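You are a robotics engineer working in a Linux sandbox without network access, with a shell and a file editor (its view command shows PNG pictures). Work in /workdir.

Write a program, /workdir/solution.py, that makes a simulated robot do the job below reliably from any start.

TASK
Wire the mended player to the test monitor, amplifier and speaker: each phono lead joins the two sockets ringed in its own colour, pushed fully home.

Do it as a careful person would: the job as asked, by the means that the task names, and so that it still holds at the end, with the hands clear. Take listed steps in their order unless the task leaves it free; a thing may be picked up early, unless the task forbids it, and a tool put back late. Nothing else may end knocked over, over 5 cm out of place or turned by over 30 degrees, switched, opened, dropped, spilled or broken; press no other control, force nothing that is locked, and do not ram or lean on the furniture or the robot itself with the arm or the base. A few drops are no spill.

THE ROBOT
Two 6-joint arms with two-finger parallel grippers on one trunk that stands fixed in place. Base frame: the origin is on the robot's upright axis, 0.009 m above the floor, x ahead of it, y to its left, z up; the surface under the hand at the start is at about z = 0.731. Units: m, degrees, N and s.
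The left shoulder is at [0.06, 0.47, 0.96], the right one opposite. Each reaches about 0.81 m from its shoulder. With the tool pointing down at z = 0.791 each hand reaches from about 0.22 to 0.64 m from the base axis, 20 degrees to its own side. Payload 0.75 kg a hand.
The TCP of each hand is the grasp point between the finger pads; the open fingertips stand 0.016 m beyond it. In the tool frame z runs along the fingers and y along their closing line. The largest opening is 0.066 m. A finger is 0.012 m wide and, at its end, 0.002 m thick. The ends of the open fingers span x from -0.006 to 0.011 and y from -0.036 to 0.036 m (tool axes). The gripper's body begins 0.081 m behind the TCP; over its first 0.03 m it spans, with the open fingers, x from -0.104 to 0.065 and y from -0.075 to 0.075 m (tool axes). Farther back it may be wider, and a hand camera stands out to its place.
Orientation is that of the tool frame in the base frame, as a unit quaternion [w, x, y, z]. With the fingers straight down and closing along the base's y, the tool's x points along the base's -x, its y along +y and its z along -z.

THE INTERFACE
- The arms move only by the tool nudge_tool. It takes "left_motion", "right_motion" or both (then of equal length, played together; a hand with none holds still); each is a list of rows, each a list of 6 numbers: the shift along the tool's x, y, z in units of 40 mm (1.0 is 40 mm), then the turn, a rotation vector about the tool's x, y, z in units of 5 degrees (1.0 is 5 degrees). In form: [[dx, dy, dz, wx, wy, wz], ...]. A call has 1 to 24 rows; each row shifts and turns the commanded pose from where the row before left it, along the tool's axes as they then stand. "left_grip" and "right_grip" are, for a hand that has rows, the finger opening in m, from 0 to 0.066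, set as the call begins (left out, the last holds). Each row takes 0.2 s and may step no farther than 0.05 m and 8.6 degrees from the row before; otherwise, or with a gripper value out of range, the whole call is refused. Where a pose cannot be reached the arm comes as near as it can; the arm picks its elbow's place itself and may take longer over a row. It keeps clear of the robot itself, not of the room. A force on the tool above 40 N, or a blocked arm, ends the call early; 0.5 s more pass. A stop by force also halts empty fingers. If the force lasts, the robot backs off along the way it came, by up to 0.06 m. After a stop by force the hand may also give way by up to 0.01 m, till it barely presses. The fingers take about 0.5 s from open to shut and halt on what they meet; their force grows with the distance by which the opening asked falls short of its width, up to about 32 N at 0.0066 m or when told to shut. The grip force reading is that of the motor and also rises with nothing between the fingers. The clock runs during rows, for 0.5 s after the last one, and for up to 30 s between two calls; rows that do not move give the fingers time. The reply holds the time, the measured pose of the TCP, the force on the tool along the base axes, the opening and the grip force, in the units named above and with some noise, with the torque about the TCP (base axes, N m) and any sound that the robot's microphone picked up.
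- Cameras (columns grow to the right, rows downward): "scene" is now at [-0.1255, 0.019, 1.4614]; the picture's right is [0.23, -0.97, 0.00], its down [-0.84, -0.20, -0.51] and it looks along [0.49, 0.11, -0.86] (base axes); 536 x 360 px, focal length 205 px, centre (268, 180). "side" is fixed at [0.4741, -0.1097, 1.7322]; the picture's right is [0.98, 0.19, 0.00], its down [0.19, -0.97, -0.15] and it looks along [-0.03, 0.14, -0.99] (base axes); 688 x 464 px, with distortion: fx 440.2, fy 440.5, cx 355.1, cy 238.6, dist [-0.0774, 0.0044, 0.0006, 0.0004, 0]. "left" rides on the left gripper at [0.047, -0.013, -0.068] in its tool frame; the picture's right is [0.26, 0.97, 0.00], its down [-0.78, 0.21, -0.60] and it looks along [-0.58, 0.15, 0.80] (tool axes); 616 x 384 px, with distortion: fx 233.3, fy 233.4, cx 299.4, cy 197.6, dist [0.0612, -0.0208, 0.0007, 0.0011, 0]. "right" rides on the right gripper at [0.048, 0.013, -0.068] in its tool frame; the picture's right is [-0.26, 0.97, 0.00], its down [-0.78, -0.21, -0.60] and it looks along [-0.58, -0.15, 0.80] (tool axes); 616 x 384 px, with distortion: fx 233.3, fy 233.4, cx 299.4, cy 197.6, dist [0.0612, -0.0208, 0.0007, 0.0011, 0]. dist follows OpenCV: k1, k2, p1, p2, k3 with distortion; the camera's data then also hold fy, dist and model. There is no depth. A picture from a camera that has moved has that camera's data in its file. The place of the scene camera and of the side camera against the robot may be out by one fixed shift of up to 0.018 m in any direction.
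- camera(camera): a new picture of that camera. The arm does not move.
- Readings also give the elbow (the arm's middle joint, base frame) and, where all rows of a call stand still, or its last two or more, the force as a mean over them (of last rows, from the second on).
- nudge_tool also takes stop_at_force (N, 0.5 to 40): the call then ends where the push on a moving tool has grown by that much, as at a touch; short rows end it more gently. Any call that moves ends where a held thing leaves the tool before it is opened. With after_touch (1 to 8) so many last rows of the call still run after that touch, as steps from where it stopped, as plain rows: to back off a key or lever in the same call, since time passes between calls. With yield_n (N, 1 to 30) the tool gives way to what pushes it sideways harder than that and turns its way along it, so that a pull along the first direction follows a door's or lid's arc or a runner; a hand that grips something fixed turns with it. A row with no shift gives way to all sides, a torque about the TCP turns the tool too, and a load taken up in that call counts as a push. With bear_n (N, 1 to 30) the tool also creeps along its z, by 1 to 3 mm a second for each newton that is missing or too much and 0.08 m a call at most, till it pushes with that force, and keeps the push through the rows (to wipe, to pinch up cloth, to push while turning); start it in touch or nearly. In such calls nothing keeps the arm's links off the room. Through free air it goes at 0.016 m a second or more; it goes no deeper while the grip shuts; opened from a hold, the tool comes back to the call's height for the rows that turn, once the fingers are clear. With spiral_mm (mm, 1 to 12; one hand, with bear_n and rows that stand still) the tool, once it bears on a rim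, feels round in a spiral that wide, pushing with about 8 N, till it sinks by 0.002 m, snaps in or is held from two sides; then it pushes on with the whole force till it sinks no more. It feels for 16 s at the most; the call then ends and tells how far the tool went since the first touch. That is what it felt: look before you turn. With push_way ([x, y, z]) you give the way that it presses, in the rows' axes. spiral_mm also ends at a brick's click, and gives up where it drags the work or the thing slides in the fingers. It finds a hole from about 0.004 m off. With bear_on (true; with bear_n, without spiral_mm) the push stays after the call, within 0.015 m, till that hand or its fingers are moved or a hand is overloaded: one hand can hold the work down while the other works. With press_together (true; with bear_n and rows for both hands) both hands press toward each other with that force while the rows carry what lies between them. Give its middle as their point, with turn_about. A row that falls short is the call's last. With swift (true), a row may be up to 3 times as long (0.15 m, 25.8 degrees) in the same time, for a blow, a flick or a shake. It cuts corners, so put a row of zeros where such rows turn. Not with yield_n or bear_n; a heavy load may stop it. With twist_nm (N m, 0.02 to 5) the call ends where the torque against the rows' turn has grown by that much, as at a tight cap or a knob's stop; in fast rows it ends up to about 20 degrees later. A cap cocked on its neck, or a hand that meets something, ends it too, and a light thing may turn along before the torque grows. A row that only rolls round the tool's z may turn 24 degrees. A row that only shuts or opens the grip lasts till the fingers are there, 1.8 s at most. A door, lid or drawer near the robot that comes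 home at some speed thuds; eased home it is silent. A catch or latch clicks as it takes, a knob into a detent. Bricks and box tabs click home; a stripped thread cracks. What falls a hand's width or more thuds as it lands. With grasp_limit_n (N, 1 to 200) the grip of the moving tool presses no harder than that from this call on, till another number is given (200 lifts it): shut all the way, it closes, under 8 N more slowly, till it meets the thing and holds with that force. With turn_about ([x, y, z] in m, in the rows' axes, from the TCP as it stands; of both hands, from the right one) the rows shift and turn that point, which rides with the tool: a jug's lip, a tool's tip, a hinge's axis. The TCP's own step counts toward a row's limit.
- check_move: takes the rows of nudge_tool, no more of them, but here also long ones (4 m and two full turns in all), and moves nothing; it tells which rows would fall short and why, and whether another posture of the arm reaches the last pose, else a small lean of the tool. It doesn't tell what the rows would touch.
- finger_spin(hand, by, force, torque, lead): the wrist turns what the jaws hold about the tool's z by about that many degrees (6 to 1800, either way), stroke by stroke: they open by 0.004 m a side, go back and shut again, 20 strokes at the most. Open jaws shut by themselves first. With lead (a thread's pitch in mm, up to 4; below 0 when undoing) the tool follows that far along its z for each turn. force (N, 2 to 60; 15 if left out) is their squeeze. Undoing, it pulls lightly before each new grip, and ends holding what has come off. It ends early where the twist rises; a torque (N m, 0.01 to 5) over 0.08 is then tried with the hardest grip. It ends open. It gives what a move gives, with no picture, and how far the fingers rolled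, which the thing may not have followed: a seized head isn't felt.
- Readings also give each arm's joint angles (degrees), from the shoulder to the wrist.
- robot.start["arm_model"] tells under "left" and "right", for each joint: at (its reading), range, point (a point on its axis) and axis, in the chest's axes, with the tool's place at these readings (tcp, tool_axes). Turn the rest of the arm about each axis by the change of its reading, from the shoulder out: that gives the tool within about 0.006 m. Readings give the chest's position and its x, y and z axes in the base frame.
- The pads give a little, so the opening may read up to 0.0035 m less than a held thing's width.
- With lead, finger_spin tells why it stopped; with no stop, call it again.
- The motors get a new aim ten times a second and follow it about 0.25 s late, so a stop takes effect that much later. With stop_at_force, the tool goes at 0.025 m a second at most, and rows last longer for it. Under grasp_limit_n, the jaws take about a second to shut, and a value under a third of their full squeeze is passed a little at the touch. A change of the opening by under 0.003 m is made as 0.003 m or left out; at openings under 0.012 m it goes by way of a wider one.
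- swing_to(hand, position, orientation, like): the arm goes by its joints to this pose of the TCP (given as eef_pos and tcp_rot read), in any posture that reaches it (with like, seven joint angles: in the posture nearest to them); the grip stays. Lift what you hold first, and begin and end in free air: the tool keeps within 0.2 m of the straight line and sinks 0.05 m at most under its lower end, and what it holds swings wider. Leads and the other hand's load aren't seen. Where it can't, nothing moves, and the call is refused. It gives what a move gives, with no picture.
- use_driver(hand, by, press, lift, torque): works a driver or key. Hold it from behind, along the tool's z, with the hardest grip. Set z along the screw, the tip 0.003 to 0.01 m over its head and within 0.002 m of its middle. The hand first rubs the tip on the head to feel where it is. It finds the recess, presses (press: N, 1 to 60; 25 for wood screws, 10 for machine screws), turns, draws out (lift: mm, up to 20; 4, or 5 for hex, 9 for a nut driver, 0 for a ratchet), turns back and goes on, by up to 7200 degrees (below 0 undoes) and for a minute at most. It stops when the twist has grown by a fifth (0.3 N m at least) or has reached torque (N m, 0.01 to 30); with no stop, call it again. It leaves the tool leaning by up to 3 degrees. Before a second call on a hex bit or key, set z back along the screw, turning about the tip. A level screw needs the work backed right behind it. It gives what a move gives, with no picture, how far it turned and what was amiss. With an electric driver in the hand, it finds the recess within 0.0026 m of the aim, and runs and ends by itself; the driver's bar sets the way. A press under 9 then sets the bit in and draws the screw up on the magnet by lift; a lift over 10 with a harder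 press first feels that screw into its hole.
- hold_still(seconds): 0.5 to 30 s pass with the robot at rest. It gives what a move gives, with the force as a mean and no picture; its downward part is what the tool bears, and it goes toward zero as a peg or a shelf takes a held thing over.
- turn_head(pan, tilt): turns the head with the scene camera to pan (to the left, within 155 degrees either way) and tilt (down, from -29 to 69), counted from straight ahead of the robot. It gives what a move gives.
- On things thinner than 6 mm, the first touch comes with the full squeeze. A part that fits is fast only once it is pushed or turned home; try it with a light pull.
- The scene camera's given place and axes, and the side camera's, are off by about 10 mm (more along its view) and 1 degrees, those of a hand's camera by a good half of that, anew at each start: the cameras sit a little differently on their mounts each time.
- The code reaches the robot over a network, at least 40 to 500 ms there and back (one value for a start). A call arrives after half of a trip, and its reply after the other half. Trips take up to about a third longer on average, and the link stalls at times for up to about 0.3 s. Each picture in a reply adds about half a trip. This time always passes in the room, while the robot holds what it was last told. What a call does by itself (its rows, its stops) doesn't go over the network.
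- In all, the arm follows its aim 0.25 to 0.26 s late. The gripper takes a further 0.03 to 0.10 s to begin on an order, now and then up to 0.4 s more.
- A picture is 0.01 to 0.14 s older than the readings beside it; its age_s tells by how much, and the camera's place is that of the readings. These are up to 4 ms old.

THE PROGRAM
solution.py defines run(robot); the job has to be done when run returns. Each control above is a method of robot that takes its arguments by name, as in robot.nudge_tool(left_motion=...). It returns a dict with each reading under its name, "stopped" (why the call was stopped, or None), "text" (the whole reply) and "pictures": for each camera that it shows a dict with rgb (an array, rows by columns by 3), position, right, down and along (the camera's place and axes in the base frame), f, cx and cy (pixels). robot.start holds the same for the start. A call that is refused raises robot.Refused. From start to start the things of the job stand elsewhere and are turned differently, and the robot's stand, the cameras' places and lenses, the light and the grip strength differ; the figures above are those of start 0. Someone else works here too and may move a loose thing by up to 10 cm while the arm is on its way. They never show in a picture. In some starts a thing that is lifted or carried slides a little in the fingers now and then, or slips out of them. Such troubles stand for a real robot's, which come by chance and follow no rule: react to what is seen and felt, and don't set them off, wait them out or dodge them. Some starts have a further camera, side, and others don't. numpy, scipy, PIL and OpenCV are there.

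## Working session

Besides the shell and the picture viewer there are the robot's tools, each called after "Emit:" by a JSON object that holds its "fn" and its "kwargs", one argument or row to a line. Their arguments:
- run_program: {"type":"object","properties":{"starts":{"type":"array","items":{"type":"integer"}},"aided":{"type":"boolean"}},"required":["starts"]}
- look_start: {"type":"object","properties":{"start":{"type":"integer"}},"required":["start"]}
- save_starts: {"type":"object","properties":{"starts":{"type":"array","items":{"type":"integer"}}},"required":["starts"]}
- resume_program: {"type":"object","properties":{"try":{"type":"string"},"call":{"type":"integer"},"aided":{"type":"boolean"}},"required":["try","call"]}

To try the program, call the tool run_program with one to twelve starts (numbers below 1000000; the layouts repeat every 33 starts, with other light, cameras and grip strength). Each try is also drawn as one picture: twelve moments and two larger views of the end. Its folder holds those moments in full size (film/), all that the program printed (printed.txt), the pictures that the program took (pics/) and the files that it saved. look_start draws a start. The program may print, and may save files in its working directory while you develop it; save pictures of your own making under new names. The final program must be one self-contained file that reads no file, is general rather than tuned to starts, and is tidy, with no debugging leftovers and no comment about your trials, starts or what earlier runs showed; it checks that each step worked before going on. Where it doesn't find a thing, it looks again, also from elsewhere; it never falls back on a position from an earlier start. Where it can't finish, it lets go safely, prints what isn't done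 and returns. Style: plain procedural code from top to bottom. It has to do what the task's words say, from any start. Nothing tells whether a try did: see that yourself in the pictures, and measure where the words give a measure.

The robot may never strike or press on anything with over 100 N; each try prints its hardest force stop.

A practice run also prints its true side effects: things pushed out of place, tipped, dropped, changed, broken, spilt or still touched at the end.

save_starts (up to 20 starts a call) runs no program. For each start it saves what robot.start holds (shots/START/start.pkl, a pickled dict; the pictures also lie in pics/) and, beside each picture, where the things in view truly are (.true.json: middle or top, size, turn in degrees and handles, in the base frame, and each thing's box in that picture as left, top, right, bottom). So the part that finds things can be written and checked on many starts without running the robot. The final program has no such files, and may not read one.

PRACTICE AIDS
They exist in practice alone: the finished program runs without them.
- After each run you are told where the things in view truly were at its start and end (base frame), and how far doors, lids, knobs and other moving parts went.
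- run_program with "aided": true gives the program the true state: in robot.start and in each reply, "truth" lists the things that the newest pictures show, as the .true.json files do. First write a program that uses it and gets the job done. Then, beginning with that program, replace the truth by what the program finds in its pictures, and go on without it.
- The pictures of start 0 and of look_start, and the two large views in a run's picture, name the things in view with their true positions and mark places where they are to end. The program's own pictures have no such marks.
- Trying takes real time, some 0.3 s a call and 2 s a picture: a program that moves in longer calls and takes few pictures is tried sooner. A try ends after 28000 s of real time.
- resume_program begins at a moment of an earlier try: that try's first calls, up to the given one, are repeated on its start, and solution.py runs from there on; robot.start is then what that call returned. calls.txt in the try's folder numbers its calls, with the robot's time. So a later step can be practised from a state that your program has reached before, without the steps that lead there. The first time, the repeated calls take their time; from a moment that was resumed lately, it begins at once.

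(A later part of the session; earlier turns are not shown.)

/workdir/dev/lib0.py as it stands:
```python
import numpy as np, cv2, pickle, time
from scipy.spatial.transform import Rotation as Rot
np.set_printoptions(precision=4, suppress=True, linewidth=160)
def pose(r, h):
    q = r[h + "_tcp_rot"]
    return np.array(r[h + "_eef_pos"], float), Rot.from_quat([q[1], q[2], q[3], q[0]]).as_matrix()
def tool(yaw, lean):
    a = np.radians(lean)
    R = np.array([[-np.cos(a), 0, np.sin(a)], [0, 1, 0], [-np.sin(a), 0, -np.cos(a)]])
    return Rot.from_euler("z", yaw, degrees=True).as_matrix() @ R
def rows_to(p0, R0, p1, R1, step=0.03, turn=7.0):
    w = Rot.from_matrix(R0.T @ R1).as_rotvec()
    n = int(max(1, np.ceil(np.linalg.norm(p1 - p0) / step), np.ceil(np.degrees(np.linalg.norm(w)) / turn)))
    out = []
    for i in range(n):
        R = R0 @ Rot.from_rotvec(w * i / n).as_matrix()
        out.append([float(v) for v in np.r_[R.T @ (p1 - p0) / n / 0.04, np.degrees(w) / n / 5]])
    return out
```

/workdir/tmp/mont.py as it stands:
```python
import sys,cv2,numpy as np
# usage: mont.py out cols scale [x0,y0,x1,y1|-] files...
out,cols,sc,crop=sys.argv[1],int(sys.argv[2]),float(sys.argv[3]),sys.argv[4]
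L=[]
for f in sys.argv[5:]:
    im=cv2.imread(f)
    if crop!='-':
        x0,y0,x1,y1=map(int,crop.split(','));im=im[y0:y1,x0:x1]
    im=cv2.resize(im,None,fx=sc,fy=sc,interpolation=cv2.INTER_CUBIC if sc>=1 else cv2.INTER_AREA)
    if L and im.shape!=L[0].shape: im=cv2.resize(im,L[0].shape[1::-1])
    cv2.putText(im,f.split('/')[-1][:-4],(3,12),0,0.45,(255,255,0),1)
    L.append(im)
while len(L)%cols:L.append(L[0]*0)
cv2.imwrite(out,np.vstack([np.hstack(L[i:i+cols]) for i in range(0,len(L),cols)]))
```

View /workdir/tmp/a.png

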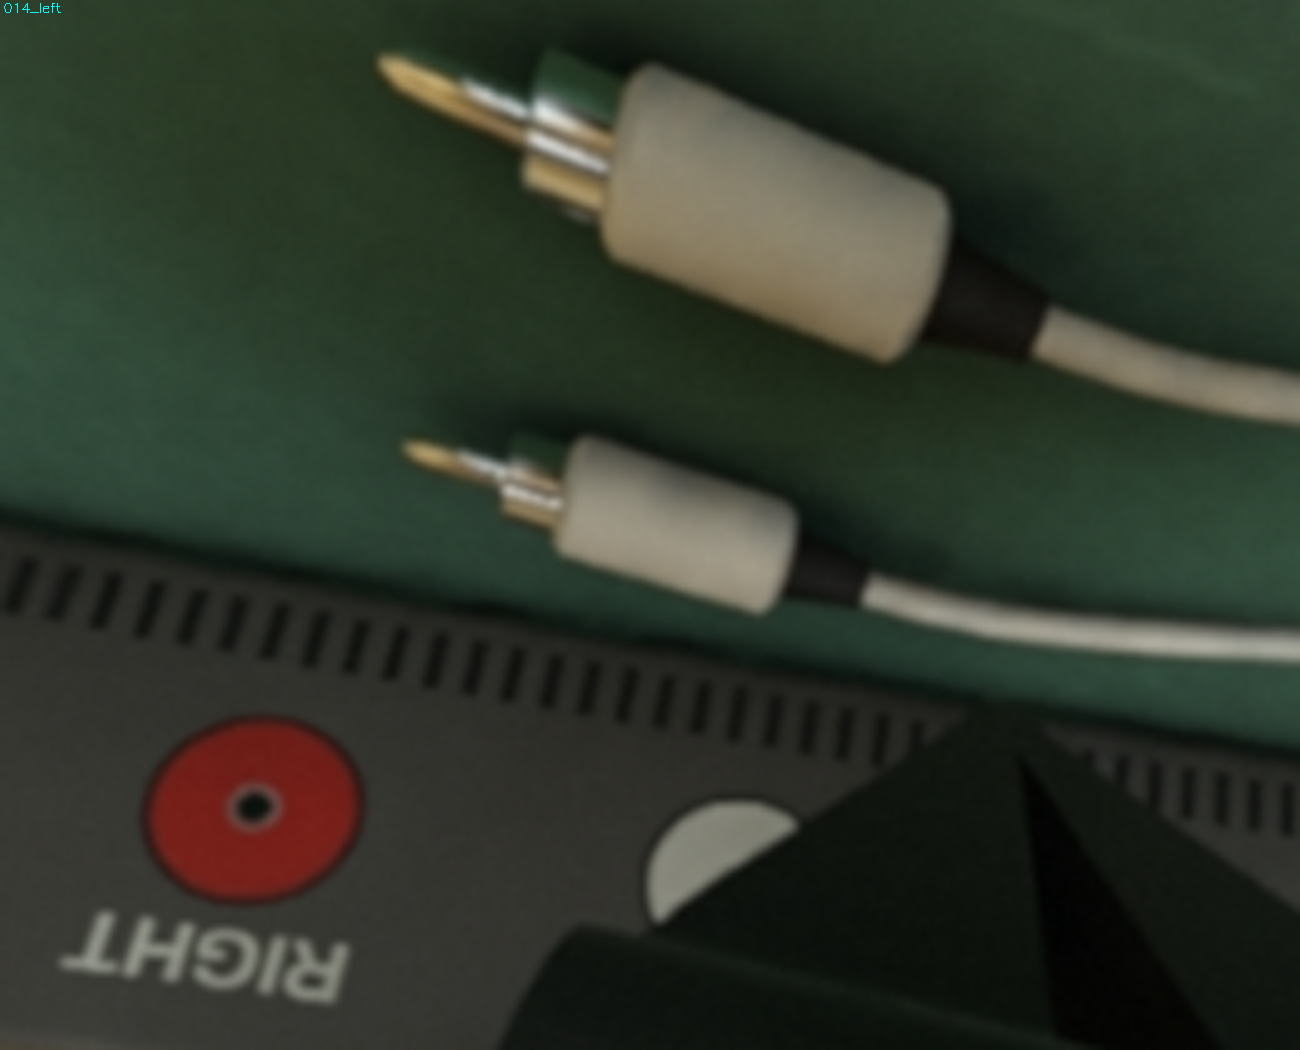

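View /workdir/tmp/b.png

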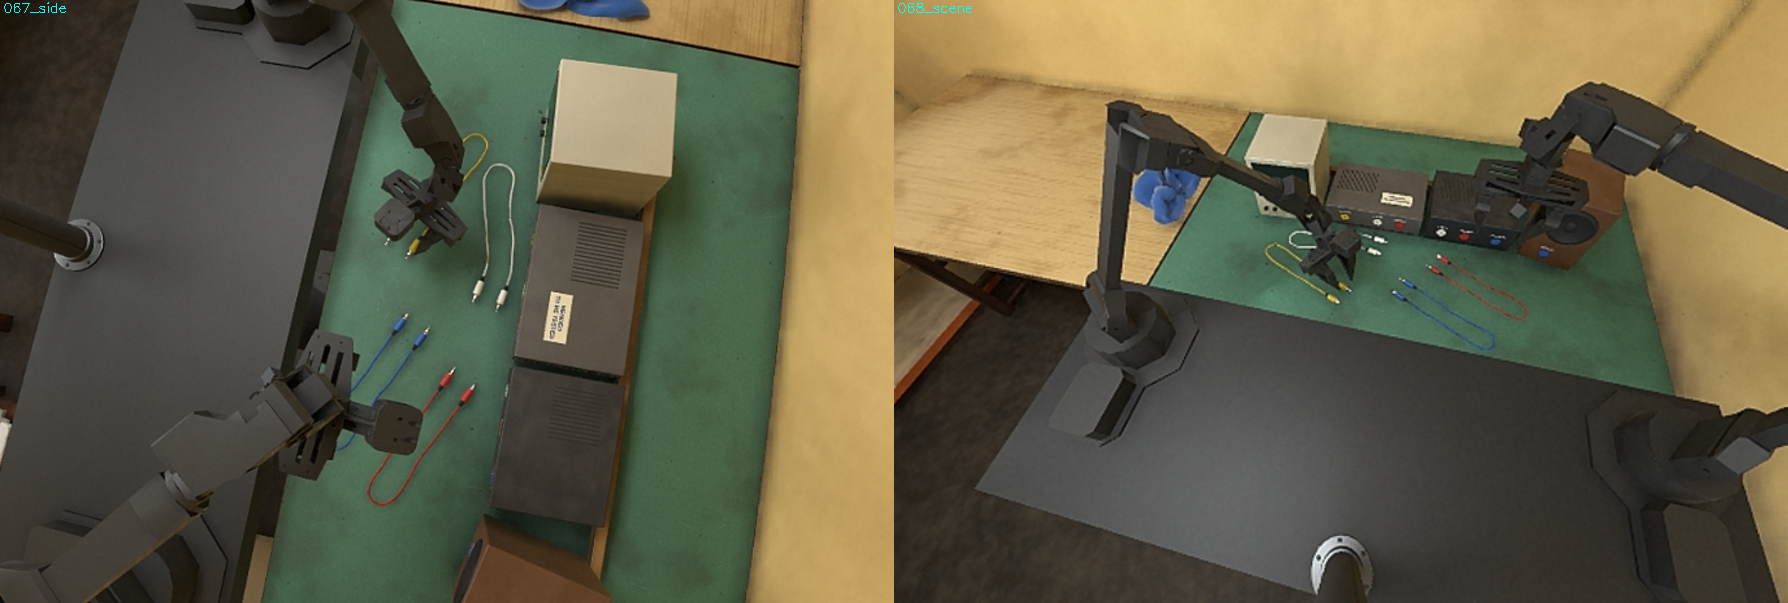

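```bash
cd /workdir; cat >> dev/lib0.py <<'E'
SH = {"left": np.array([0.06, 0.47, 0.96]), "right": np.array([0.06, -0.47, 0.96])}
UPPER, FORE, HAND, CRANK = 0.30585, 0.300, 0.19974, np.arctan2(0.05955, 0.3)
def rz(a): c, s = np.cos(a), np.sin(a); return np.array([[c, -s, 0], [s, c, 0], [0, 0, 1]])
def ry(a): c, s = np.cos(a), np.sin(a); return np.array([[c, 0, s], [0, 1, 0], [-s, 0, c]])
def fk(h, q):
    A = rz(q[0]); B = A @ ry(q[1] + q[2]); R = B @ rz(q[3]) @ ry(q[4]) @ rz(q[5])
    return SH[h] + (A @ ry(q[1] + CRANK))[:, 2] * UPPER + B[:, 2] * FORE + R[:, 2] * HAND, R
def ik(h, p, R):
    w = p - R[:, 2] * HAND - SH[h]; d = np.linalg.norm(w)
    q0 = np.arctan2(w[1], w[0])
    q1 = np.arctan2(np.hypot(w[0], w[1]), w[2]) - np.arccos((UPPER**2 + d*d - FORE**2) / (2 * UPPER * d)) - CRANK
    q2 = np.pi - np.arccos((UPPER**2 + FORE**2 - d*d) / (2 * UPPER * FORE)) + CRANK
    M = (rz(q0) @ ry(q1 + q2)).T @ R
    return np.array([q0, q1, q2, np.arctan2(M[1, 2], M[0, 2]), np.arccos(M[2, 2]), np.arctan2(M[2, 1], -M[2, 0])])
E
cat > dev/e2.py <<'E'
def run(robot):
    r = robot.start
    log = []
    cmd = {h: pose(r, h) for h in ("left", "right")}
    def go(T, grip=None):
        rows = {h: rows_to(*cmd[h], np.array(T[h][0]), T[h][1]) for h in T}
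        n = max(len(v) for v in rows.values())
        for h in rows: rows[h] += [[0] * 6] * (n - len(rows[h]))
        for i in range(0, n, 24):
            kw = {h + "_motion": rows[h][i:i + 24] for h in T}
            if grip is not None: kw.update({h + "_grip": grip for h in T})
            r = robot.nudge_tool(**kw)
        for h in T: cmd[h] = (np.array(T[h][0]), T[h][1])
        r.pop('truth', None)
        log.append(('go', dict(cmd), r))
        if r['stopped']: print(r['stopped'])
        return r
    def pic(c):
        r = robot.camera(camera=c); log.append(('pic', c, r)); return r
    def both(p, yaw, lean, grip=None, roll=0):
        go({'left': (p, Rot.from_euler('x', roll, degrees=True).as_matrix() @ tool(yaw, lean)), 'right': ([p[0], -p[1] - 0.03, p[2]], Rot.from_euler('x', -roll, degrees=True).as_matrix() @ tool(-yaw, lean))}, grip)
        r = robot.hold_still(seconds=0.5); log.append(('hold', dict(cmd), r))
        pic('left'); pic('right')
    log.append(('start', None, r))
    both([0.36, 0.15, 0.98], 0, 10)
    both([0.38, 0.15, 0.92], 0, 25)
    both([0.38, 0.15, 0.86], 0, 40)
    both([0.42, 0.11, 0.82], 0, 45)
    both([0.42, 0.20, 0.82], 0, 45)
    both([0.42, 0.28, 0.82], -10, 45)
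    both([0.42, 0.22, 0.83], -35, 40)
    both([0.42, 0.12, 0.84], -30, 30)
    both([0.40, 0.15, 0.86], -60, 30)
    both([0.38, 0.22, 0.88], -90, 25)
    both([0.38, 0.16, 0.92], -90, 0)
    both([0.38, 0.16, 0.92], -90, 0, 0.03)
    both([0.38, 0.16, 0.92], -90, 0, 0.0124)
    both([0.38, 0.16, 0.90], -45, 10, 0.066)
    both([0.42, 0.16, 0.86], 10, 25)
    both([0.42, 0.14, 0.84], 0, 35, None, -15)
    both([0.44, 0.12, 0.80], 0, 40)
    q0 = {h: ik(h, *cmd[h]) for h in cmd}
    for a in [0.3, 0.6, 0.9, 1.2, 1.5, 1.8, 1.5, 1.2, 0.9, 0.6, 0.3, 0, -0.3, -0.6, -0.9, -1.2, -1.5, -1.8, -1.5, -1.2, -0.9, -0.6, -0.3, 0, 0.3, 0.6]:
        go({h: fk(h, q0[h] + np.radians(a) * np.array([1, 1, -1, 1, 1, 1])) for h in cmd})
        pic('left'); pic('right')
    pickle.dump(log, open('log.pkl', 'wb'))
E
cat dev/lib0.py dev/e2.py > solution.py; python3 -c "
exec(open('dev/lib0.py').read())
s=pickle.load(open('shots/0/start.pkl','rb'))
for h in SH:
  q=ik(h,*pose(s,h));print(np.degrees(q),s[h+'_joint angles'],fk(h,q)[0])
"
```

```text
[-40.9955   9.4374  80.8447   0.0065  90.9359 -40.7663] [41.0, 9.5, 0.0, 80.8, 0.0, 91.0, 40.8] [0.3647 0.2052 1.045 ]
[50.7675 10.5368 81.9392 -0.0336 88.83   50.5393] [50.8, 10.6, 0.0, 81.9, 0.0, 88.9, 50.5] [ 0.3185 -0.1536  1.0314]
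```

Emit:
{"fn": "run_program", "kwargs": {
  "starts": [0,10,19,29],
  "aided": true
}}

```text
start 0: the program ran to its end; ended at 80 s after 146 calls; force stops 0; side effects: none; picture: runs/004_start0/film.png
truly, at the start (base frame, m): yellow phono lead middle [0.365, 0.254, 0.734]; yellow phono plug middle [0.289, 0.137, 0.737], turned -25.0 degrees; yellow phono plug middle [0.329, 0.12, 0.737], turned -28.0 degrees; white phono lead middle [0.468, 0.198, 0.734]; white phono plug middle [0.454, 0.067, 0.737], turned 170.0 degrees; white phono plug middle [0.497, 0.058, 0.737], turned -13.0 degrees; red phono lead middle [0.392, -0.228, 0.734]; red phono plug middle [0.431, -0.095, 0.737], turned -27.0 degrees; red phono plug middle [0.471, -0.113, 0.737], turned 159.0 degrees; blue phono lead middle [0.297, -0.151, 0.734]; blue phono plug middle [0.334, -0.017, 0.737], turned 156.0 degrees; blue phono plug middle [0.374, -0.035, 0.737], turned 156.0 degrees; test monitor middle [0.606, 0.33, 0.828], turned -86.0 degrees; mended player middle [0.62, 0.09, 0.766], turned -90.0 degrees; test amplifier middle [0.622, -0.165, 0.775], turned -90.0 degrees; test speaker middle [0.606, -0.384, 0.833], turned -102.0 degrees
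truly, at the end (base frame, m): yellow phono lead middle [0.365, 0.254, 0.734]; yellow phono plug middle [0.289, 0.137, 0.737], turned -25.0 degrees; yellow phono plug middle [0.329, 0.12, 0.737], turned -28.0 degrees; white phono lead middle [0.468, 0.198, 0.734]; white phono plug middle [0.454, 0.067, 0.737], turned 170.0 degrees; white phono plug middle [0.497, 0.058, 0.737], turned -13.0 degrees; red phono lead middle [0.392, -0.228, 0.734]; red phono plug middle [0.431, -0.095, 0.737], turned -27.0 degrees; red phono plug middle [0.471, -0.113, 0.737], turned 159.0 degrees; blue phono lead middle [0.297, -0.151, 0.734]; blue phono plug middle [0.334, -0.017, 0.737], turned 156.0 degrees; blue phono plug middle [0.374, -0.035, 0.737], turned 156.0 degrees; mended player middle [0.62, 0.09, 0.766], turned -90.0 degrees; test amplifier middle [0.622, -0.165, 0.775], turned -90.0 degrees; test speaker middle [0.606, -0.384, 0.833], turned -102.0 degrees; test monitor middle [0.606, 0.33, 0.828], turned -86.0 degrees

start 10: the program ran to its end; ended at 70 s after 146 calls; force stops 0; side effects: none; picture: runs/004_start10/film.png
truly, at the start (base frame, m): yellow phono lead middle [0.367, 0.332, 0.736]; yellow phono plug middle [0.345, 0.194, 0.74], turned -1.0 degrees; yellow phono plug middle [0.389, 0.194, 0.74], turned -4.0 degrees; white phono lead middle [0.462, 0.247, 0.736]; white phono plug middle [0.423, 0.113, 0.74], turned 174.0 degrees; white phono plug middle [0.466, 0.108, 0.74], turned -11.0 degrees; red phono lead middle [0.47, -0.237, 0.736]; red phono plug middle [0.425, -0.105, 0.74], turned 8.0 degrees; red phono plug middle [0.468, -0.098, 0.74], turned -166.0 degrees; blue phono lead middle [0.349, -0.238, 0.736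]; blue phono plug middle [0.329, -0.1, 0.74], turned 180.0 degrees; blue phono plug middle [0.373, -0.101, 0.74], turned 180.0 degrees; test monitor middle [0.608, 0.306, 0.83], turned -86.0 degrees; mended player middle [0.635, 0.067, 0.768], turned -91.0 degrees
truly, at the end (base frame, m): yellow phono lead middle [0.367, 0.332, 0.736]; yellow phono plug middle [0.345, 0.194, 0.74], turned -1.0 degrees; yellow phono plug middle [0.389, 0.194, 0.74], turned -4.0 degrees; white phono lead middle [0.462, 0.247, 0.736]; white phono plug middle [0.423, 0.113, 0.74], turned 174.0 degrees; white phono plug middle [0.466, 0.108, 0.74], turned -11.0 degrees; red phono lead middle [0.47, -0.237, 0.736]; red phono plug middle [0.425, -0.105, 0.74], turned 8.0 degrees; red phono plug middle [0.468, -0.098, 0.74], turned -166.0 degrees; blue phono lead middle [0.349, -0.238, 0.736]; blue phono plug middle [0.329, -0.1, 0.74], turned 180.0 degrees; blue phono plug middle [0.373, -0.101, 0.74], turned 180.0 degrees; test monitor middle [0.608, 0.306, 0.83], turned -86.0 degrees; mended player middle [0.635, 0.067, 0.768], turned -91.0 degrees; test amplifier middle [0.632, -0.188, 0.777], turned -91.0 degrees; test speaker middle [0.613, -0.383, 0.835], turned -92.0 degrees

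start 19: the program ran to its end; ended at 115 s after 146 calls; force stops 0; side effects: none; picture: runs/004_start19/film.png
truly, at the start (base frame, m): yellow phono lead middle [0.31, 0.235, 0.733]; yellow phono plug middle [0.335, 0.098, 0.736], turned 19.0 degrees; yellow phono plug middle [0.376, 0.113, 0.736], turned 16.0 degrees; white phono lead middle [0.469, 0.235, 0.733]; white phono plug middle [0.448, 0.097, 0.736], turned -178.0 degrees; white phono plug middle [0.492, 0.098, 0.736], turned -3.0 degrees; red phono lead middle [0.493, -0.22, 0.733]; red phono plug middle [0.447, -0.089, 0.736], turned 8.0 degrees; red phono plug middle [0.491, -0.081, 0.736], turned -167.0 degrees; blue phono lead middle [0.396, -0.151, 0.733]; blue phono plug middle [0.374, -0.024, 0.736], turned -162.0 degrees; blue phono plug middle [0.416, -0.01, 0.736], turned -162.0 degrees; test amplifier middle [0.636, -0.14, 0.774], turned -85.0 degrees; test monitor middle [0.592, 0.343, 0.827], turned -85.0 degrees; test speaker middle [0.634, -0.347, 0.832], turned -92.0 degrees; mended player middle [0.615, 0.114, 0.765], turned -85.0 degrees
truly, at the end (base frame, m): yellow phono lead middle [0.31, 0.235, 0.733]; yellow phono plug middle [0.335, 0.098, 0.736], turned 19.0 degrees; yellow phono plug middle [0.376, 0.113, 0.736], turned 16.0 degrees; white phono lead middle [0.469, 0.235, 0.733]; white phono plug middle [0.448, 0.097, 0.736], turned -178.0 degrees; white phono plug middle [0.492, 0.098, 0.736], turned -3.0 degrees; red phono lead middle [0.493, -0.22, 0.733]; red phono plug middle [0.447, -0.089, 0.736], turned 8.0 degrees; red phono plug middle [0.491, -0.081, 0.736], turned -167.0 degrees; blue phono lead middle [0.396, -0.151, 0.733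]; blue phono plug middle [0.374, -0.024, 0.736], turned -162.0 degrees; blue phono plug middle [0.416, -0.01, 0.736], turned -162.0 degrees; mended player middle [0.615, 0.114, 0.765], turned -85.0 degrees; test amplifier middle [0.636, -0.14, 0.774], turned -85.0 degrees; test monitor middle [0.592, 0.343, 0.827], turned -85.0 degrees; test speaker middle [0.634, -0.347, 0.832], turned -92.0 degrees

start 29: the program ran to its end; ended at 103 s after 146 calls; force stops 0; side effects: none; picture: runs/004_start29/film.png
truly, at the start (base frame, m): yellow phono lead middle [0.345, 0.205, 0.741]; yellow phono plug middle [0.294, 0.076, 0.745], turned -13.0 degrees; yellow phono plug middle [0.337, 0.066, 0.745], turned -16.0 degrees; white phono lead middle [0.466, 0.297, 0.741]; white phono plug middle [0.452, 0.17, 0.745], turned 164.0 degrees; white phono plug middle [0.494, 0.157, 0.745], turned -19.0 degrees; red phono lead middle [0.482, -0.219, 0.741]; red phono plug middle [0.425, -0.093, 0.745], turned 15.0 degrees; red phono plug middle [0.467, -0.081, 0.745], turned 15.0 degrees; blue phono lead middle [0.313, -0.178, 0.741]; blue phono plug middle [0.256, -0.051, 0.745], turned -164.0 degrees; blue phono plug middle [0.298, -0.04, 0.745], turned -164.0 degrees; test amplifier middle [0.617, -0.177, 0.782], turned -92.0 degrees; test speaker middle [0.595, -0.374, 0.84], turned -97.0 degrees; test monitor middle [0.628, 0.308, 0.835], turned -92.0 degrees; mended player middle [0.625, 0.078, 0.773], turned -92.0 degrees
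truly, at the end (base frame, m): yellow phono lead middle [0.345, 0.205, 0.741]; yellow phono plug middle [0.294, 0.076, 0.745], turned -13.0 degrees; yellow phono plug middle [0.337, 0.066, 0.745], turned -16.0 degrees; white phono lead middle [0.466, 0.297, 0.741]; white phono plug middle [0.452, 0.17, 0.745], turned 164.0 degrees; white phono plug middle [0.494, 0.157, 0.745], turned -19.0 degrees; red phono lead middle [0.482, -0.219, 0.741]; red phono plug middle [0.425, -0.093, 0.745], turned 15.0 degrees; red phono plug middle [0.467, -0.081, 0.745], turned 15.0 degrees; blue phono lead middle [0.313, -0.178, 0.741]; blue phono plug middle [0.256, -0.051, 0.745], turned -164.0 degrees; blue phono plug middle [0.298, -0.04, 0.745], turned -164.0 degrees; test amplifier middle [0.617, -0.177, 0.782], turned -92.0 degrees; test speaker middle [0.595, -0.374, 0.84], turned -97.0 degrees; mended player middle [0.625, 0.078, 0.773], turned -92.0 degrees; test monitor middle [0.628, 0.308, 0.835], turned -92.0 degrees
```

```bash
ls /workdir/runs
```

```text
003_start0
004_start0
004_start10
004_start19
004_start29
```

```bash
cd /workdir; python3 -c "import matplotlib; print(matplotlib.__version__)"; cat > tmp/fr.py <<'E'
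exec(open('dev/lib0.py').read())
import matplotlib; matplotlib.use('Agg'); import matplotlib.pyplot as plt
fig,ax=plt.subplots(4,6,figsize=(18,10))
for n,s in enumerate([0,10,19,29]):
    log=pickle.load(open(f'runs/004_start{s}/log.pkl','rb'))
    G=[l for l in log if l[0]=='go'][-27:]
    for h in SH:
        C=np.degrees([ik(h,*l[1][h]) for l in G]);M=np.degrees([ik(h,*pose(l[2],h)) for l in G])
        for j in range(6):
            ax[n,j].plot(C[:,j]-C[0,j],M[:,j]-C[0,j],'.-');ax[n,j].grid(True);ax[n,j].set_ylim(-2,2)
plt.tight_layout();plt.savefig('tmp/a.png',dpi=80)
E
python3 tmp/fr.py; cd runs; python3 ../tmp/mont.py ../tmp/b.png 3 1 - $(for s in 0 10 19 29; do ls 004_start$s/pics/*_left.png | sed -n '2p;4p'; ls 004_start$s/pics/*_right.png | sed -n '7p'; done)
```

```text
Traceback (most recent call last):
  File "<string>", line 1, in <module>
    import matplotlib; print(matplotlib.__version__)
    ^^^^^^^^^^^^^^^^^
ModuleNotFoundError: No module named 'matplotlib'
Traceback (most recent call last):
  File "/workdir/tmp/fr.py", line 2, in <module>
    import matplotlib; matplotlib.use('Agg'); import matplotlib.pyplot as plt
    ^^^^^^^^^^^^^^^^^
ModuleNotFoundError: No module named 'matplotlib'
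```

View /workdir/tmp/a.png

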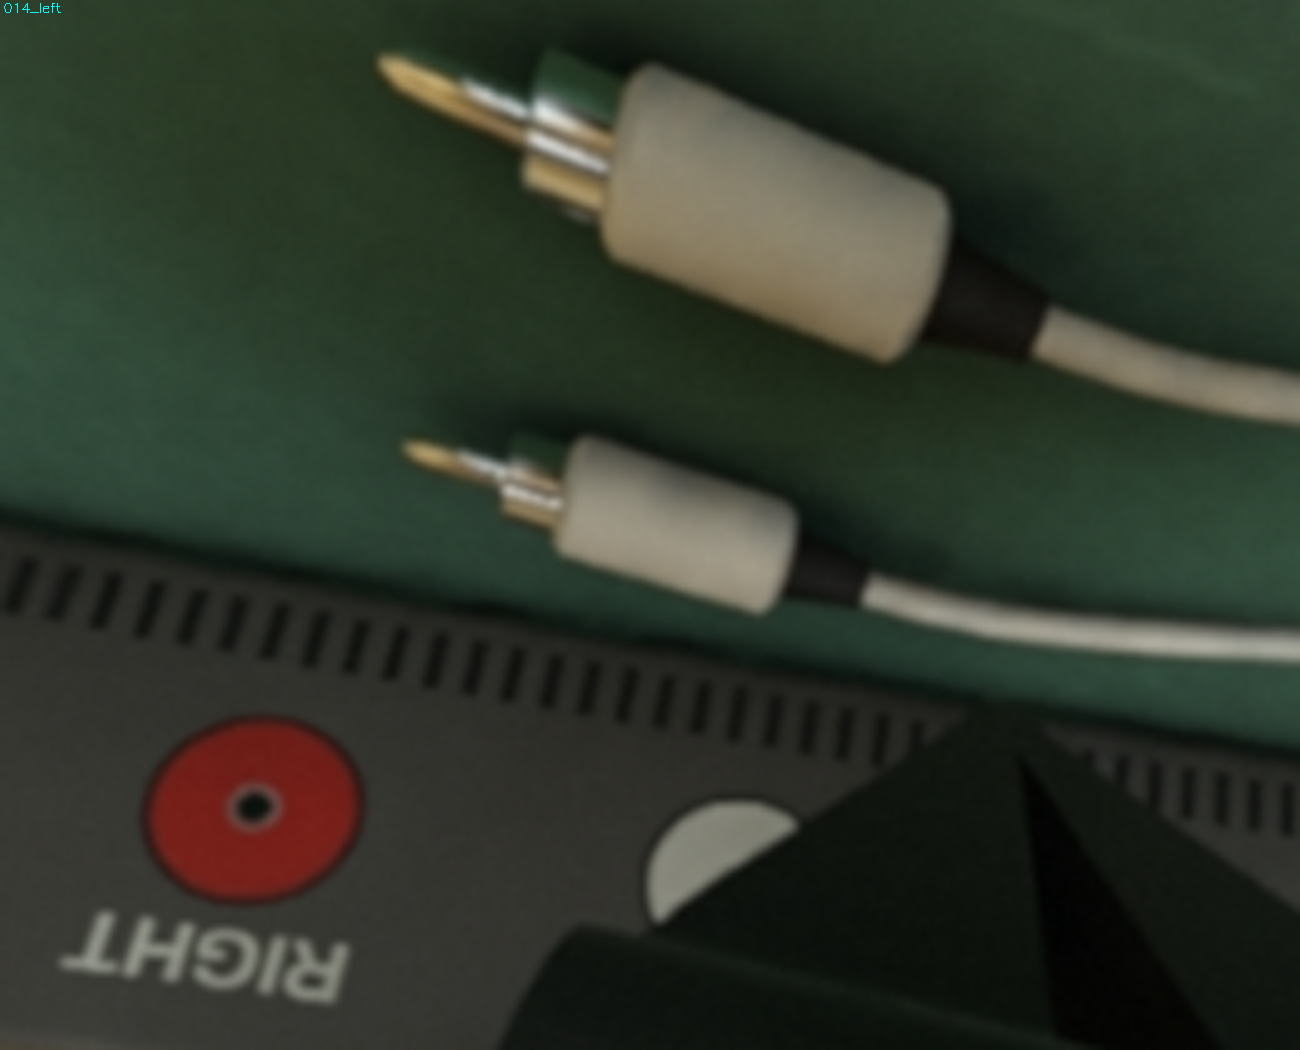

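View /workdir/tmp/b.png

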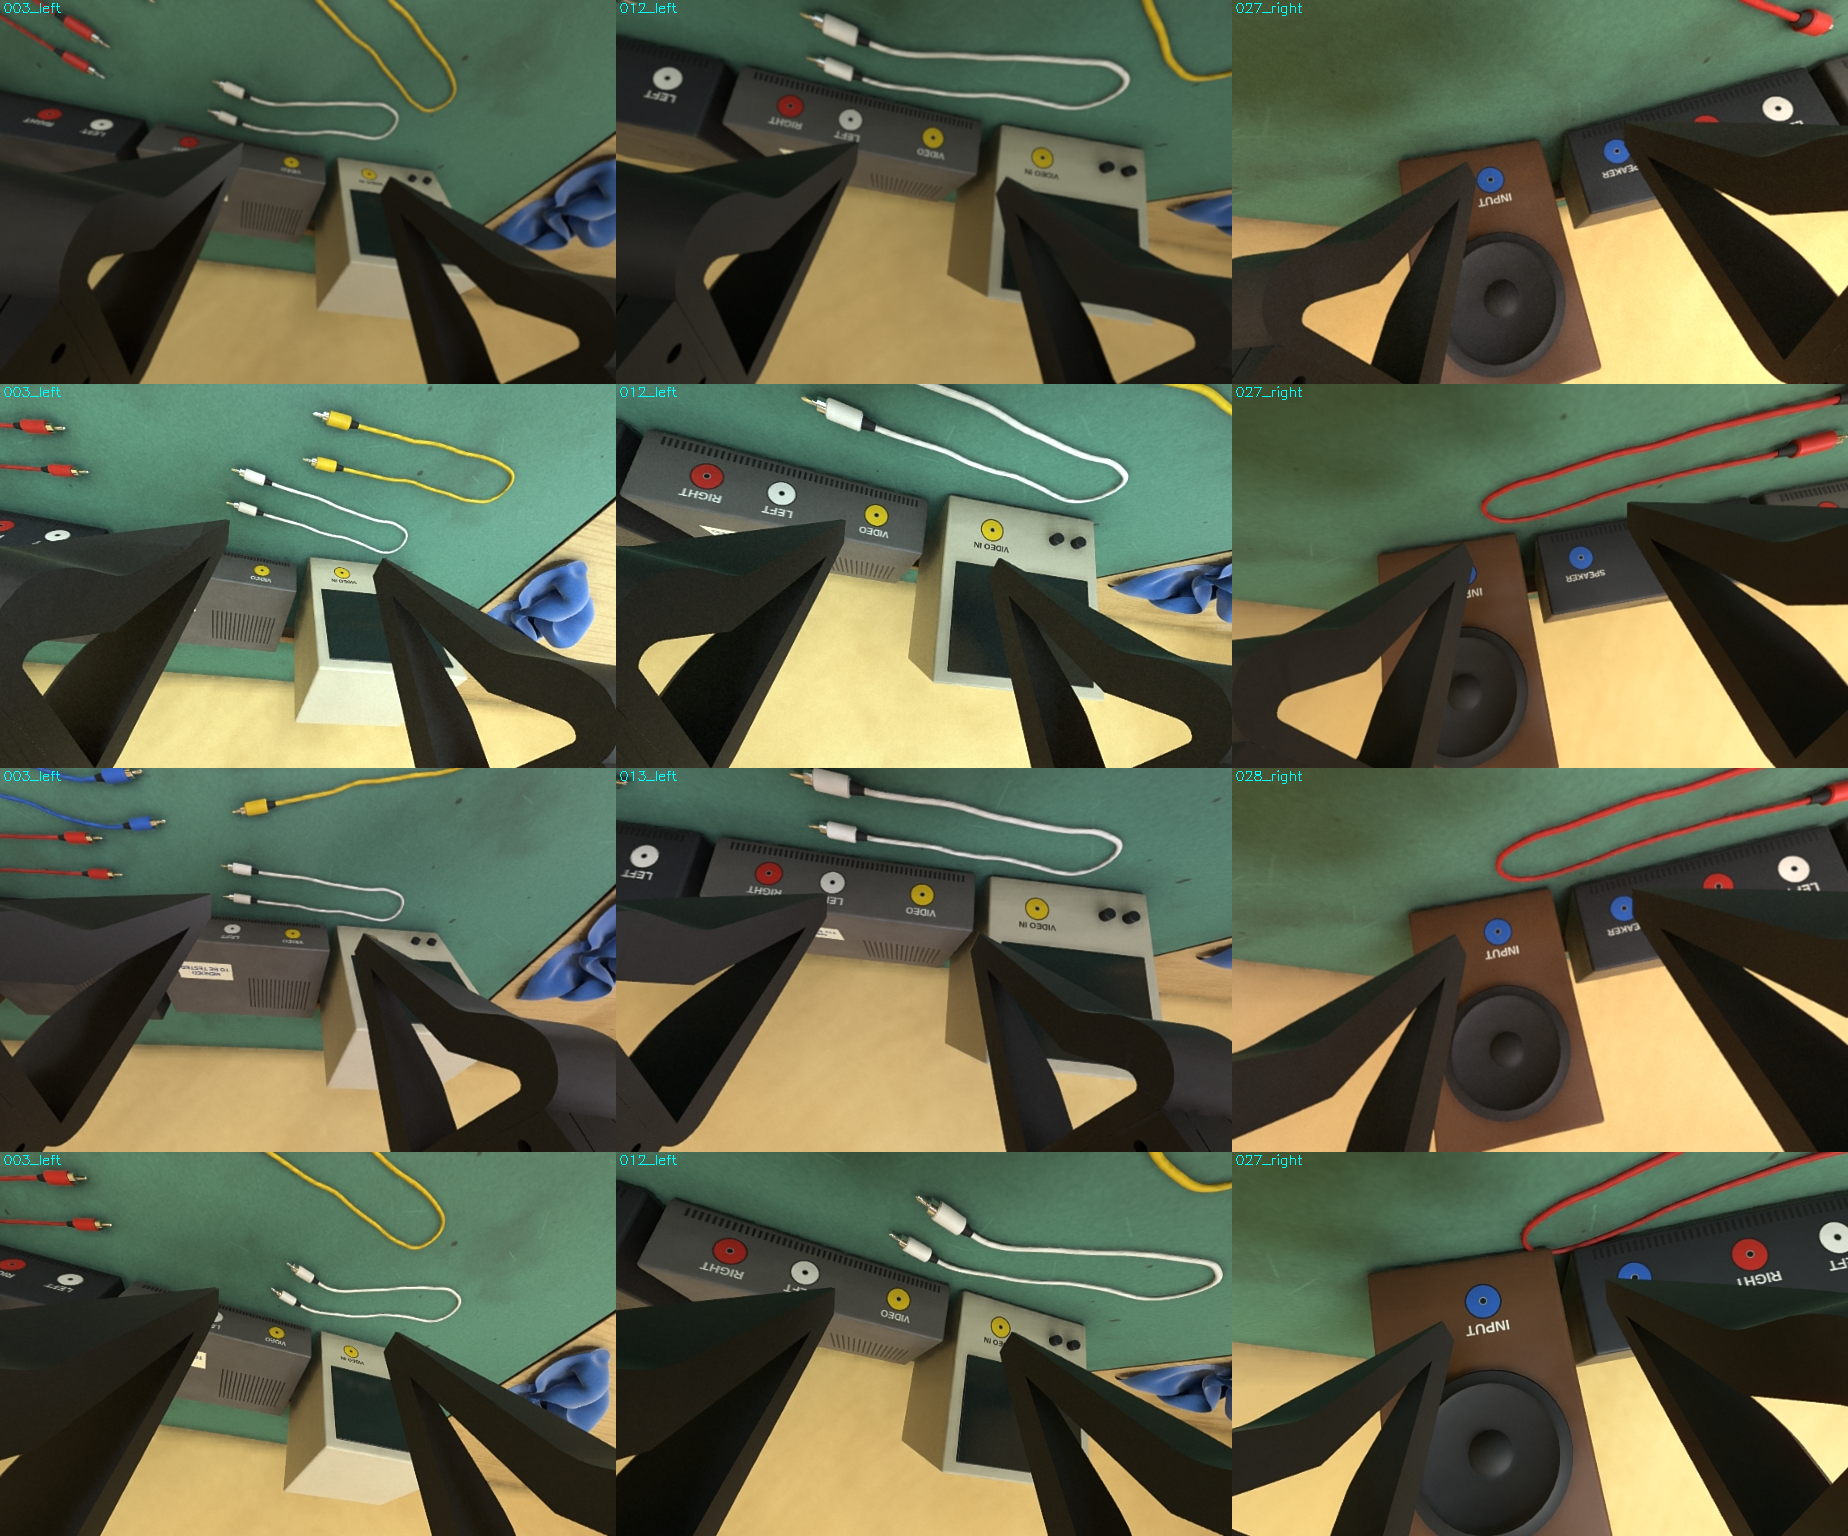

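```bash
cd /workdir; cat > tmp/plot.py <<'E'
import cv2,numpy as np
COL=[(200,0,0),(0,0,220),(0,150,0),(0,140,255),(160,0,160),(120,120,0),(0,0,0),(128,128,128)]
def panel(series,title='',w=260,h=200,xl=None,yl=None,line=True):
    im=np.full((h,w,3),255,np.uint8)
    X=np.concatenate([s[0] for s in series]);Y=np.concatenate([s[1] for s in series])
    xl=xl or (np.nanmin(X),np.nanmax(X)+1e-9);yl=yl or (np.nanmin(Y),np.nanmax(Y)+1e-9)
    f=lambda x,y:(int(8+(x-xl[0])/(xl[1]-xl[0])*(w-16)),int(h-14-(y-yl[0])/(yl[1]-yl[0])*(h-30)))
    cv2.line(im,f(xl[0],0),f(xl[1],0),(200,200,200));cv2.line(im,f(0,yl[0]),f(0,yl[1]),(200,200,200))
    for k,(x,y) in enumerate(series):
        P=[f(a,b) for a,b in zip(x,y) if np.isfinite(b)]
        for i,p in enumerate(P):
            cv2.circle(im,p,2,COL[k%8],-1)
            if i and line:cv2.line(im,P[i-1],p,COL[k%8],1,16)
    cv2.putText(im,f'{title} y[{yl[0]:.3g},{yl[1]:.3g}]',(2,11),0,0.38,(0,0,0));cv2.putText(im,f'x[{xl[0]:.3g},{xl[1]:.3g}]',(2,h-3),0,0.38,(0,0,0))
    cv2.rectangle(im,(0,0),(w-1,h-1),(0,0,0));return im
def grid(P,cols,out):
    P=list(P)
    while len(P)%cols:P.append(P[0]*0)
    cv2.imwrite(out,np.vstack([np.hstack(P[i:i+cols]) for i in range(0,len(P),cols)]))
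E
cat > tmp/fr.py <<'E'
exec(open('dev/lib0.py').read());exec(open('tmp/plot.py').read())
P=[]
for n,s in enumerate([0,10,19,29]):
    log=pickle.load(open(f'runs/004_start{s}/log.pkl','rb'))
    G=[l for l in log if l[0]=='go'][-27:]
    C={h:np.degrees([ik(h,*l[1][h]) for l in G]) for h in SH};M={h:np.degrees([ik(h,*pose(l[2],h)) for l in G]) for h in SH}
    for j in range(6):
        P.append(panel([(C[h][:,j]-C[h][0,j],M[h][:,j]-C[h][:,j]) for h in SH],f's{s} j{j}',yl=(-1.5,1.5)))
grid(P,6,'tmp/a.png')
E
python3 tmp/fr.py
```

```text
(no output)
```

View /workdir/tmp/a.png

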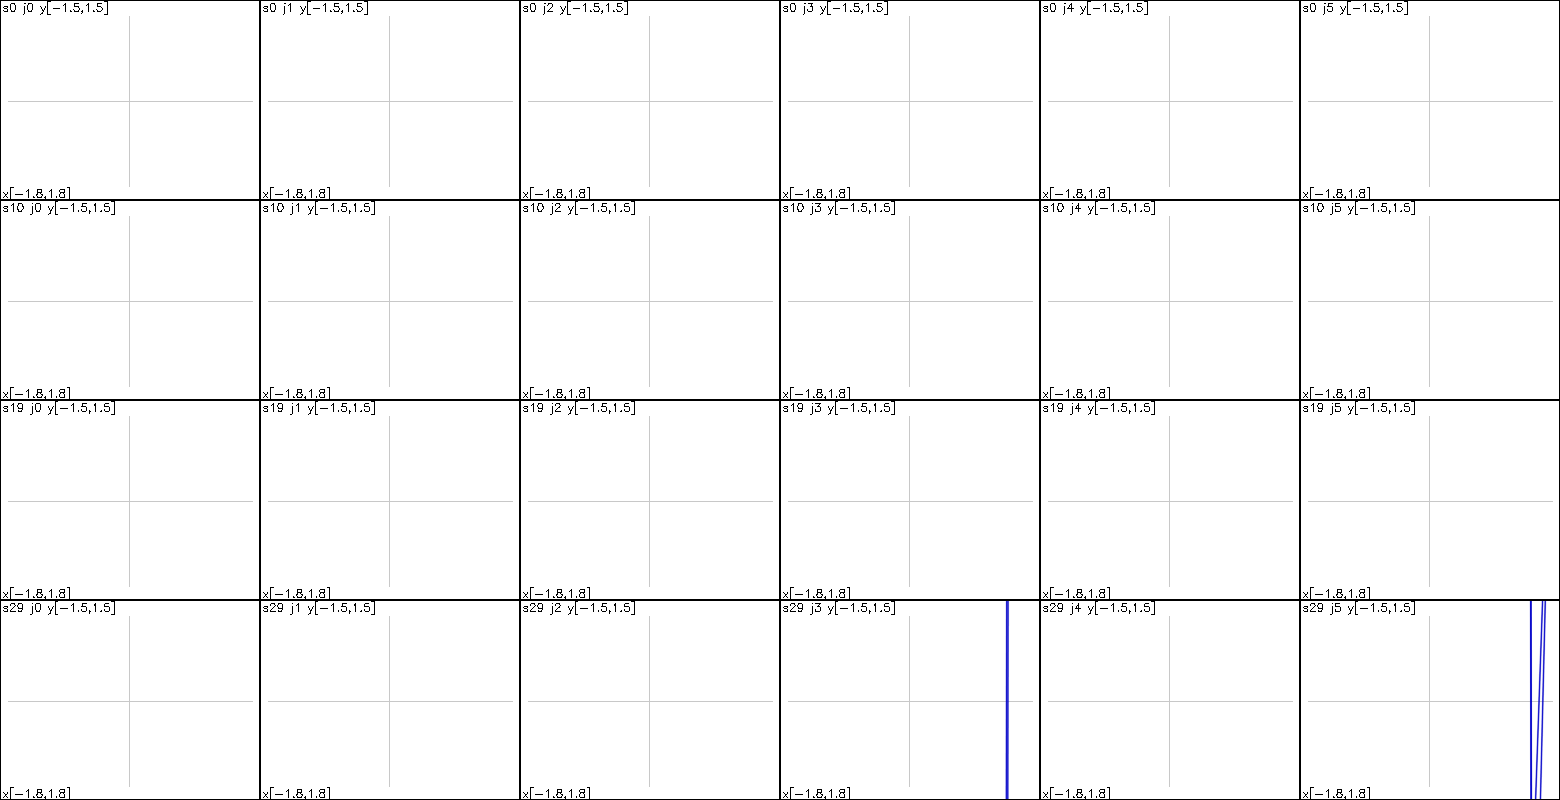

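```bash
cd /workdir; python3 -c "
exec(open('dev/lib0.py').read())
log=pickle.load(open(f'runs/004_start0/log.pkl','rb'))
G=[l for l in log if l[0]=='go']
for l in G[:22]:
  print([ (np.round((pose(l[2],h)[0]-l[1][h][0])*1000), np.round(np.degrees(Rot.from_matrix(pose(l[2],h)[1]@l[1][h][1].T).as_rotvec()))) for h in SH], [x for x in l[2]['text'].split('\n') if not x.startswith(('left_','right_','t:','left joints','right joints'))])
"
```

```text
[(array([0., 1., 6.]), array([-0., -0.,  0.])), (array([-1.,  0., -2.]), array([-0.,  1.,  0.]))] ['chest position: [-0.0, -0.0, 0.9598]', 'chest axes: [[1.0, 0.0, 0.0], [0.0, 1.0, 0.0], [0.0, 0.0, 1.0]]', 'head pan, tilt: [13.1, 59.7]']
[(array([ 2., -1.,  6.]), array([-1., -0.,  0.])), (array([1., 0., 7.]), array([ 1.,  0., -0.]))] ['chest position: [-0.0, -0.0, 0.9598]', 'chest axes: [[1.0, 0.0, 0.0], [0.0, 1.0, 0.0], [0.0, 0.0, 1.0]]', 'head pan, tilt: [13.1, 59.7]']
[(array([ 2., -0.,  5.]), array([-0., -0.,  1.])), (array([1., 2., 5.]), array([ 1., -0., -1.]))] ['chest position: [-0.0, -0.0, 0.9598]', 'chest axes: [[1.0, 0.0, 0.0], [0.0, 1.0, 0.0], [0.0, 0.0, 1.0]]', 'head pan, tilt: [13.1, 59.7]']
[(array([-2., -1.,  2.]), array([0., 0., 0.])), (array([-3., -1.,  2.]), array([ 0.,  0., -0.]))] ['chest position: [-0.0, -0.0, 0.9598]', 'chest axes: [[1.0, 0.0, 0.0], [0.0, 1.0, 0.0], [0.0, 0.0, 1.0]]', 'head pan, tilt: [13.1, 59.7]']
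[(array([-1., -2., -2.]), array([1., 0., 0.])), (array([-2.,  4., -2.]), array([0., 0., 0.]))] ['chest position: [-0.0, -0.0, 0.9598]', 'chest axes: [[1.0, 0.0, 0.0], [0.0, 1.0, 0.0], [0.0, 0.0, 1.0]]', 'head pan, tilt: [13.1, 59.7]']
[(array([ 1., -2., -1.]), array([ 0., -0., -0.])), (array([ 1.,  4., -1.]), array([ 0.,  0., -0.]))] ['chest position: [-0.0, -0.0, 0.9598]', 'chest axes: [[1.0, 0.0, 0.0], [0.0, 1.0, 0.0], [0.0, 0.0, 1.0]]', 'head pan, tilt: [13.1, 59.7]']
[(array([-3.,  2., -4.]), array([0., 0., 0.])), (array([ -4., -16.,  -7.]), array([-1., -1., -4.]))] ['right hand out of reach, approached as far as the arm can: row 4 (row 4: joint 4, 6 at its end (1 is at the shoulder); short by 0.018 m and 6.0 degrees)', 'chest position: [-0.0, -0.0, 0.9598]', 'chest axes: [[1.0, 0.0, 0.0], [0.0, 1.0, 0.0], [0.0, 0.0, 1.0]]', 'head pan, tilt: [13.1, 59.7]']
[(array([ 1., 85., -8.]), array([-5., -7., -4.])), (array([  4., -95.,  -7.]), array([ 4., -8., -2.]))] ["left hand out of reach, approached as far as the arm can: row 1 (row 1: the arm can't take that pose from this posture; short by 0.005 m and 1.0 degrees)", 'chest position: [-0.0, -0.0, 0.9598]', 'chest axes: [[1.0, 0.0, 0.0], [0.0, 1.0, 0.0], [0.0, 0.0, 1.0]]', 'head pan, tilt: [13.1, 59.7]']
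[(array([ 18.,  55., -29.]), array([-6., -5., 25.])), (array([ 20., -62., -29.]), array([  5.,  -6., -28.]))] ["left hand out of reach, approached as far as the arm can: row 1 (row 1: the arm can't take that pose from this posture; short by 0.006 m and 5.0 degrees)", 'chest position: [-0.0, -0.0, 0.9598]', 'chest axes: [[1.0, 0.0, 0.0], [0.0, 1.0, 0.0], [0.0, 0.0, 1.0]]', 'head pan, tilt: [13.1, 59.7]']
[(array([ 37., -16., -50.]), array([-11.,  -6.,  54.])), (array([ 38.,   6., -49.]), array([ 11.,  -8., -56.]))] ["left hand out of reach, approached as far as the arm can: row 1 (row 1: the arm can't take that pose from this posture; short by 0.013 m and 5.0 degrees)", 'right hand out of reach, approached as far as the arm can: row 1 (row 1: joint 4 at its end (1 is at the shoulder); short by 0.012 m and 5.0 degrees)', 'chest position: [-0.0, -0.0, 0.9598]', 'chest axes: [[1.0, 0.0, 0.0], [0.0, 1.0, 0.0], [0.0, 0.0, 1.0]]', 'head pan, tilt: [13.1, 59.7]']
[(array([ 45.,  39., -79.]), array([-29., -14.,  52.])), (array([ 35., -57., -91.]), array([ 32., -19., -54.]))] ["right hand out of reach, approached as far as the arm can: row 1 (row 1: the arm can't take that pose from this posture; short by 0.014 m and 5.0 degrees)", 'chest position: [-0.0, -0.0, 0.9598]', 'chest axes: [[1.0, 0.0, 0.0], [0.0, 1.0, 0.0], [0.0, 0.0, 1.0]]', 'head pan, tilt: [13.1, 59.7]']
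[(array([ 45.,  39., -78.]), array([-29., -14.,  52.])), (array([ 35., -57., -91.]), array([ 32., -19., -54.]))] ['chest position: [-0.0, -0.0, 0.9598]', 'chest axes: [[1.0, 0.0, 0.0], [0.0, 1.0, 0.0], [0.0, 0.0, 1.0]]', 'head pan, tilt: [13.1, 59.7]']
[(array([ 46.,  39., -78.]), array([-29., -14.,  52.])), (array([ 35., -56., -91.]), array([ 32., -19., -53.]))] ['chest position: [-0.0, -0.0, 0.9598]', 'chest axes: [[1.0, 0.0, 0.0], [0.0, 1.0, 0.0], [0.0, 0.0, 1.0]]', 'head pan, tilt: [13.1, 59.7]']
[(array([ 47.,  39., -57.]), array([-14., -16.,   8.])), (array([ 43., -55., -65.]), array([ 18., -22., -17.]))] ['left hand out of reach, approached as far as the arm can: row 1 (row 1: joint 4, 6 at its end (1 is at the shoulder); short by 0.003 m and 6.0 degrees)', 'chest position: [-0.0, -0.0, 0.9598]', 'chest axes: [[1.0, 0.0, 0.0], [0.0, 1.0, 0.0], [0.0, 0.0, 1.0]]', 'head pan, tilt: [13.1, 59.7]']
[(array([  7.,  39., -17.]), array([ -2.,  -6., -47.])), (array([ 10., -57., -25.]), array([  6., -15.,  31.]))] ['left hand out of reach, approached as far as the arm can: row 1 (row 1: joint 4, 6 at its end (1 is at the shoulder); short by 0.006 m and 6.0 degrees)', 'chest position: [-0.0, -0.0, 0.9598]', 'chest axes: [[1.0, 0.0, 0.0], [0.0, 1.0, 0.0], [0.0, 0.0, 1.0]]', 'head pan, tilt: [13.1, 59.7]']
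[(array([ 6., 50.,  3.]), array([  9.,  -4., -41.])), (array([ 10., -73.,  -5.]), array([-9., -8., 22.]))] ['right hand out of reach, approached as far as the arm can: row 1 (row 1: joint 6 at its end (1 is at the shoulder); short by 0.006 m and 5.0 degrees)', 'chest position: [-0.0, -0.0, 0.9598]', 'chest axes: [[1.0, 0.0, 0.0], [0.0, 1.0, 0.0], [0.0, 0.0, 1.0]]', 'head pan, tilt: [13.1, 59.7]']
[(array([-8., 53., -3.]), array([  9.,  -3., -40.])), (array([  4., -75.,  -9.]), array([-8., -7., 22.]))] ['chest position: [-0.0, -0.0, 0.9598]', 'chest axes: [[1.0, 0.0, 0.0], [0.0, 1.0, 0.0], [0.0, 0.0, 1.0]]', 'head pan, tilt: [13.1, 59.7]']
[(array([-8., 51., -4.]), array([  9.,  -3., -40.])), (array([  5., -77.,  -9.]), array([-9., -7., 22.]))] ['chest position: [-0.0, -0.0, 0.9598]', 'chest axes: [[1.0, 0.0, 0.0], [0.0, 1.0, 0.0], [0.0, 0.0, 1.0]]', 'head pan, tilt: [13.1, 59.7]']
[(array([-8., 48., -4.]), array([  9.,  -3., -40.])), (array([  3., -77.,  -9.]), array([-9., -7., 22.]))] ['chest position: [-0.0, -0.0, 0.9598]', 'chest axes: [[1.0, 0.0, 0.0], [0.0, 1.0, 0.0], [0.0, 0.0, 1.0]]', 'head pan, tilt: [13.1, 59.7]']
[(array([-8., 44., -2.]), array([  9.,  -3., -40.])), (array([  3., -79., -10.]), array([-9., -7., 22.]))] ['chest position: [-0.0, -0.0, 0.9598]', 'chest axes: [[1.0, 0.0, 0.0], [0.0, 1.0, 0.0], [0.0, 0.0, 1.0]]', 'head pan, tilt: [13.1, 59.7]']
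[(array([-8., 42., -2.]), array([  9.,  -3., -40.])), (array([  3., -79., -11.]), array([-9., -7., 22.]))] ['chest position: [-0.0, -0.0, 0.9598]', 'chest axes: [[1.0, 0.0, 0.0], [0.0, 1.0, 0.0], [0.0, 0.0, 1.0]]', 'head pan, tilt: [13.1, 59.7]']
[(array([-8., 39., -2.]), array([  9.,  -3., -40.])), (array([  3., -79., -11.]), array([-9., -7., 22.]))] ['chest position: [-0.0, -0.0, 0.9598]', 'chest axes: [[1.0, 0.0, 0.0], [0.0, 1.0, 0.0], [0.0, 0.0, 1.0]]', 'head pan, tilt: [13.1, 59.7]']
```

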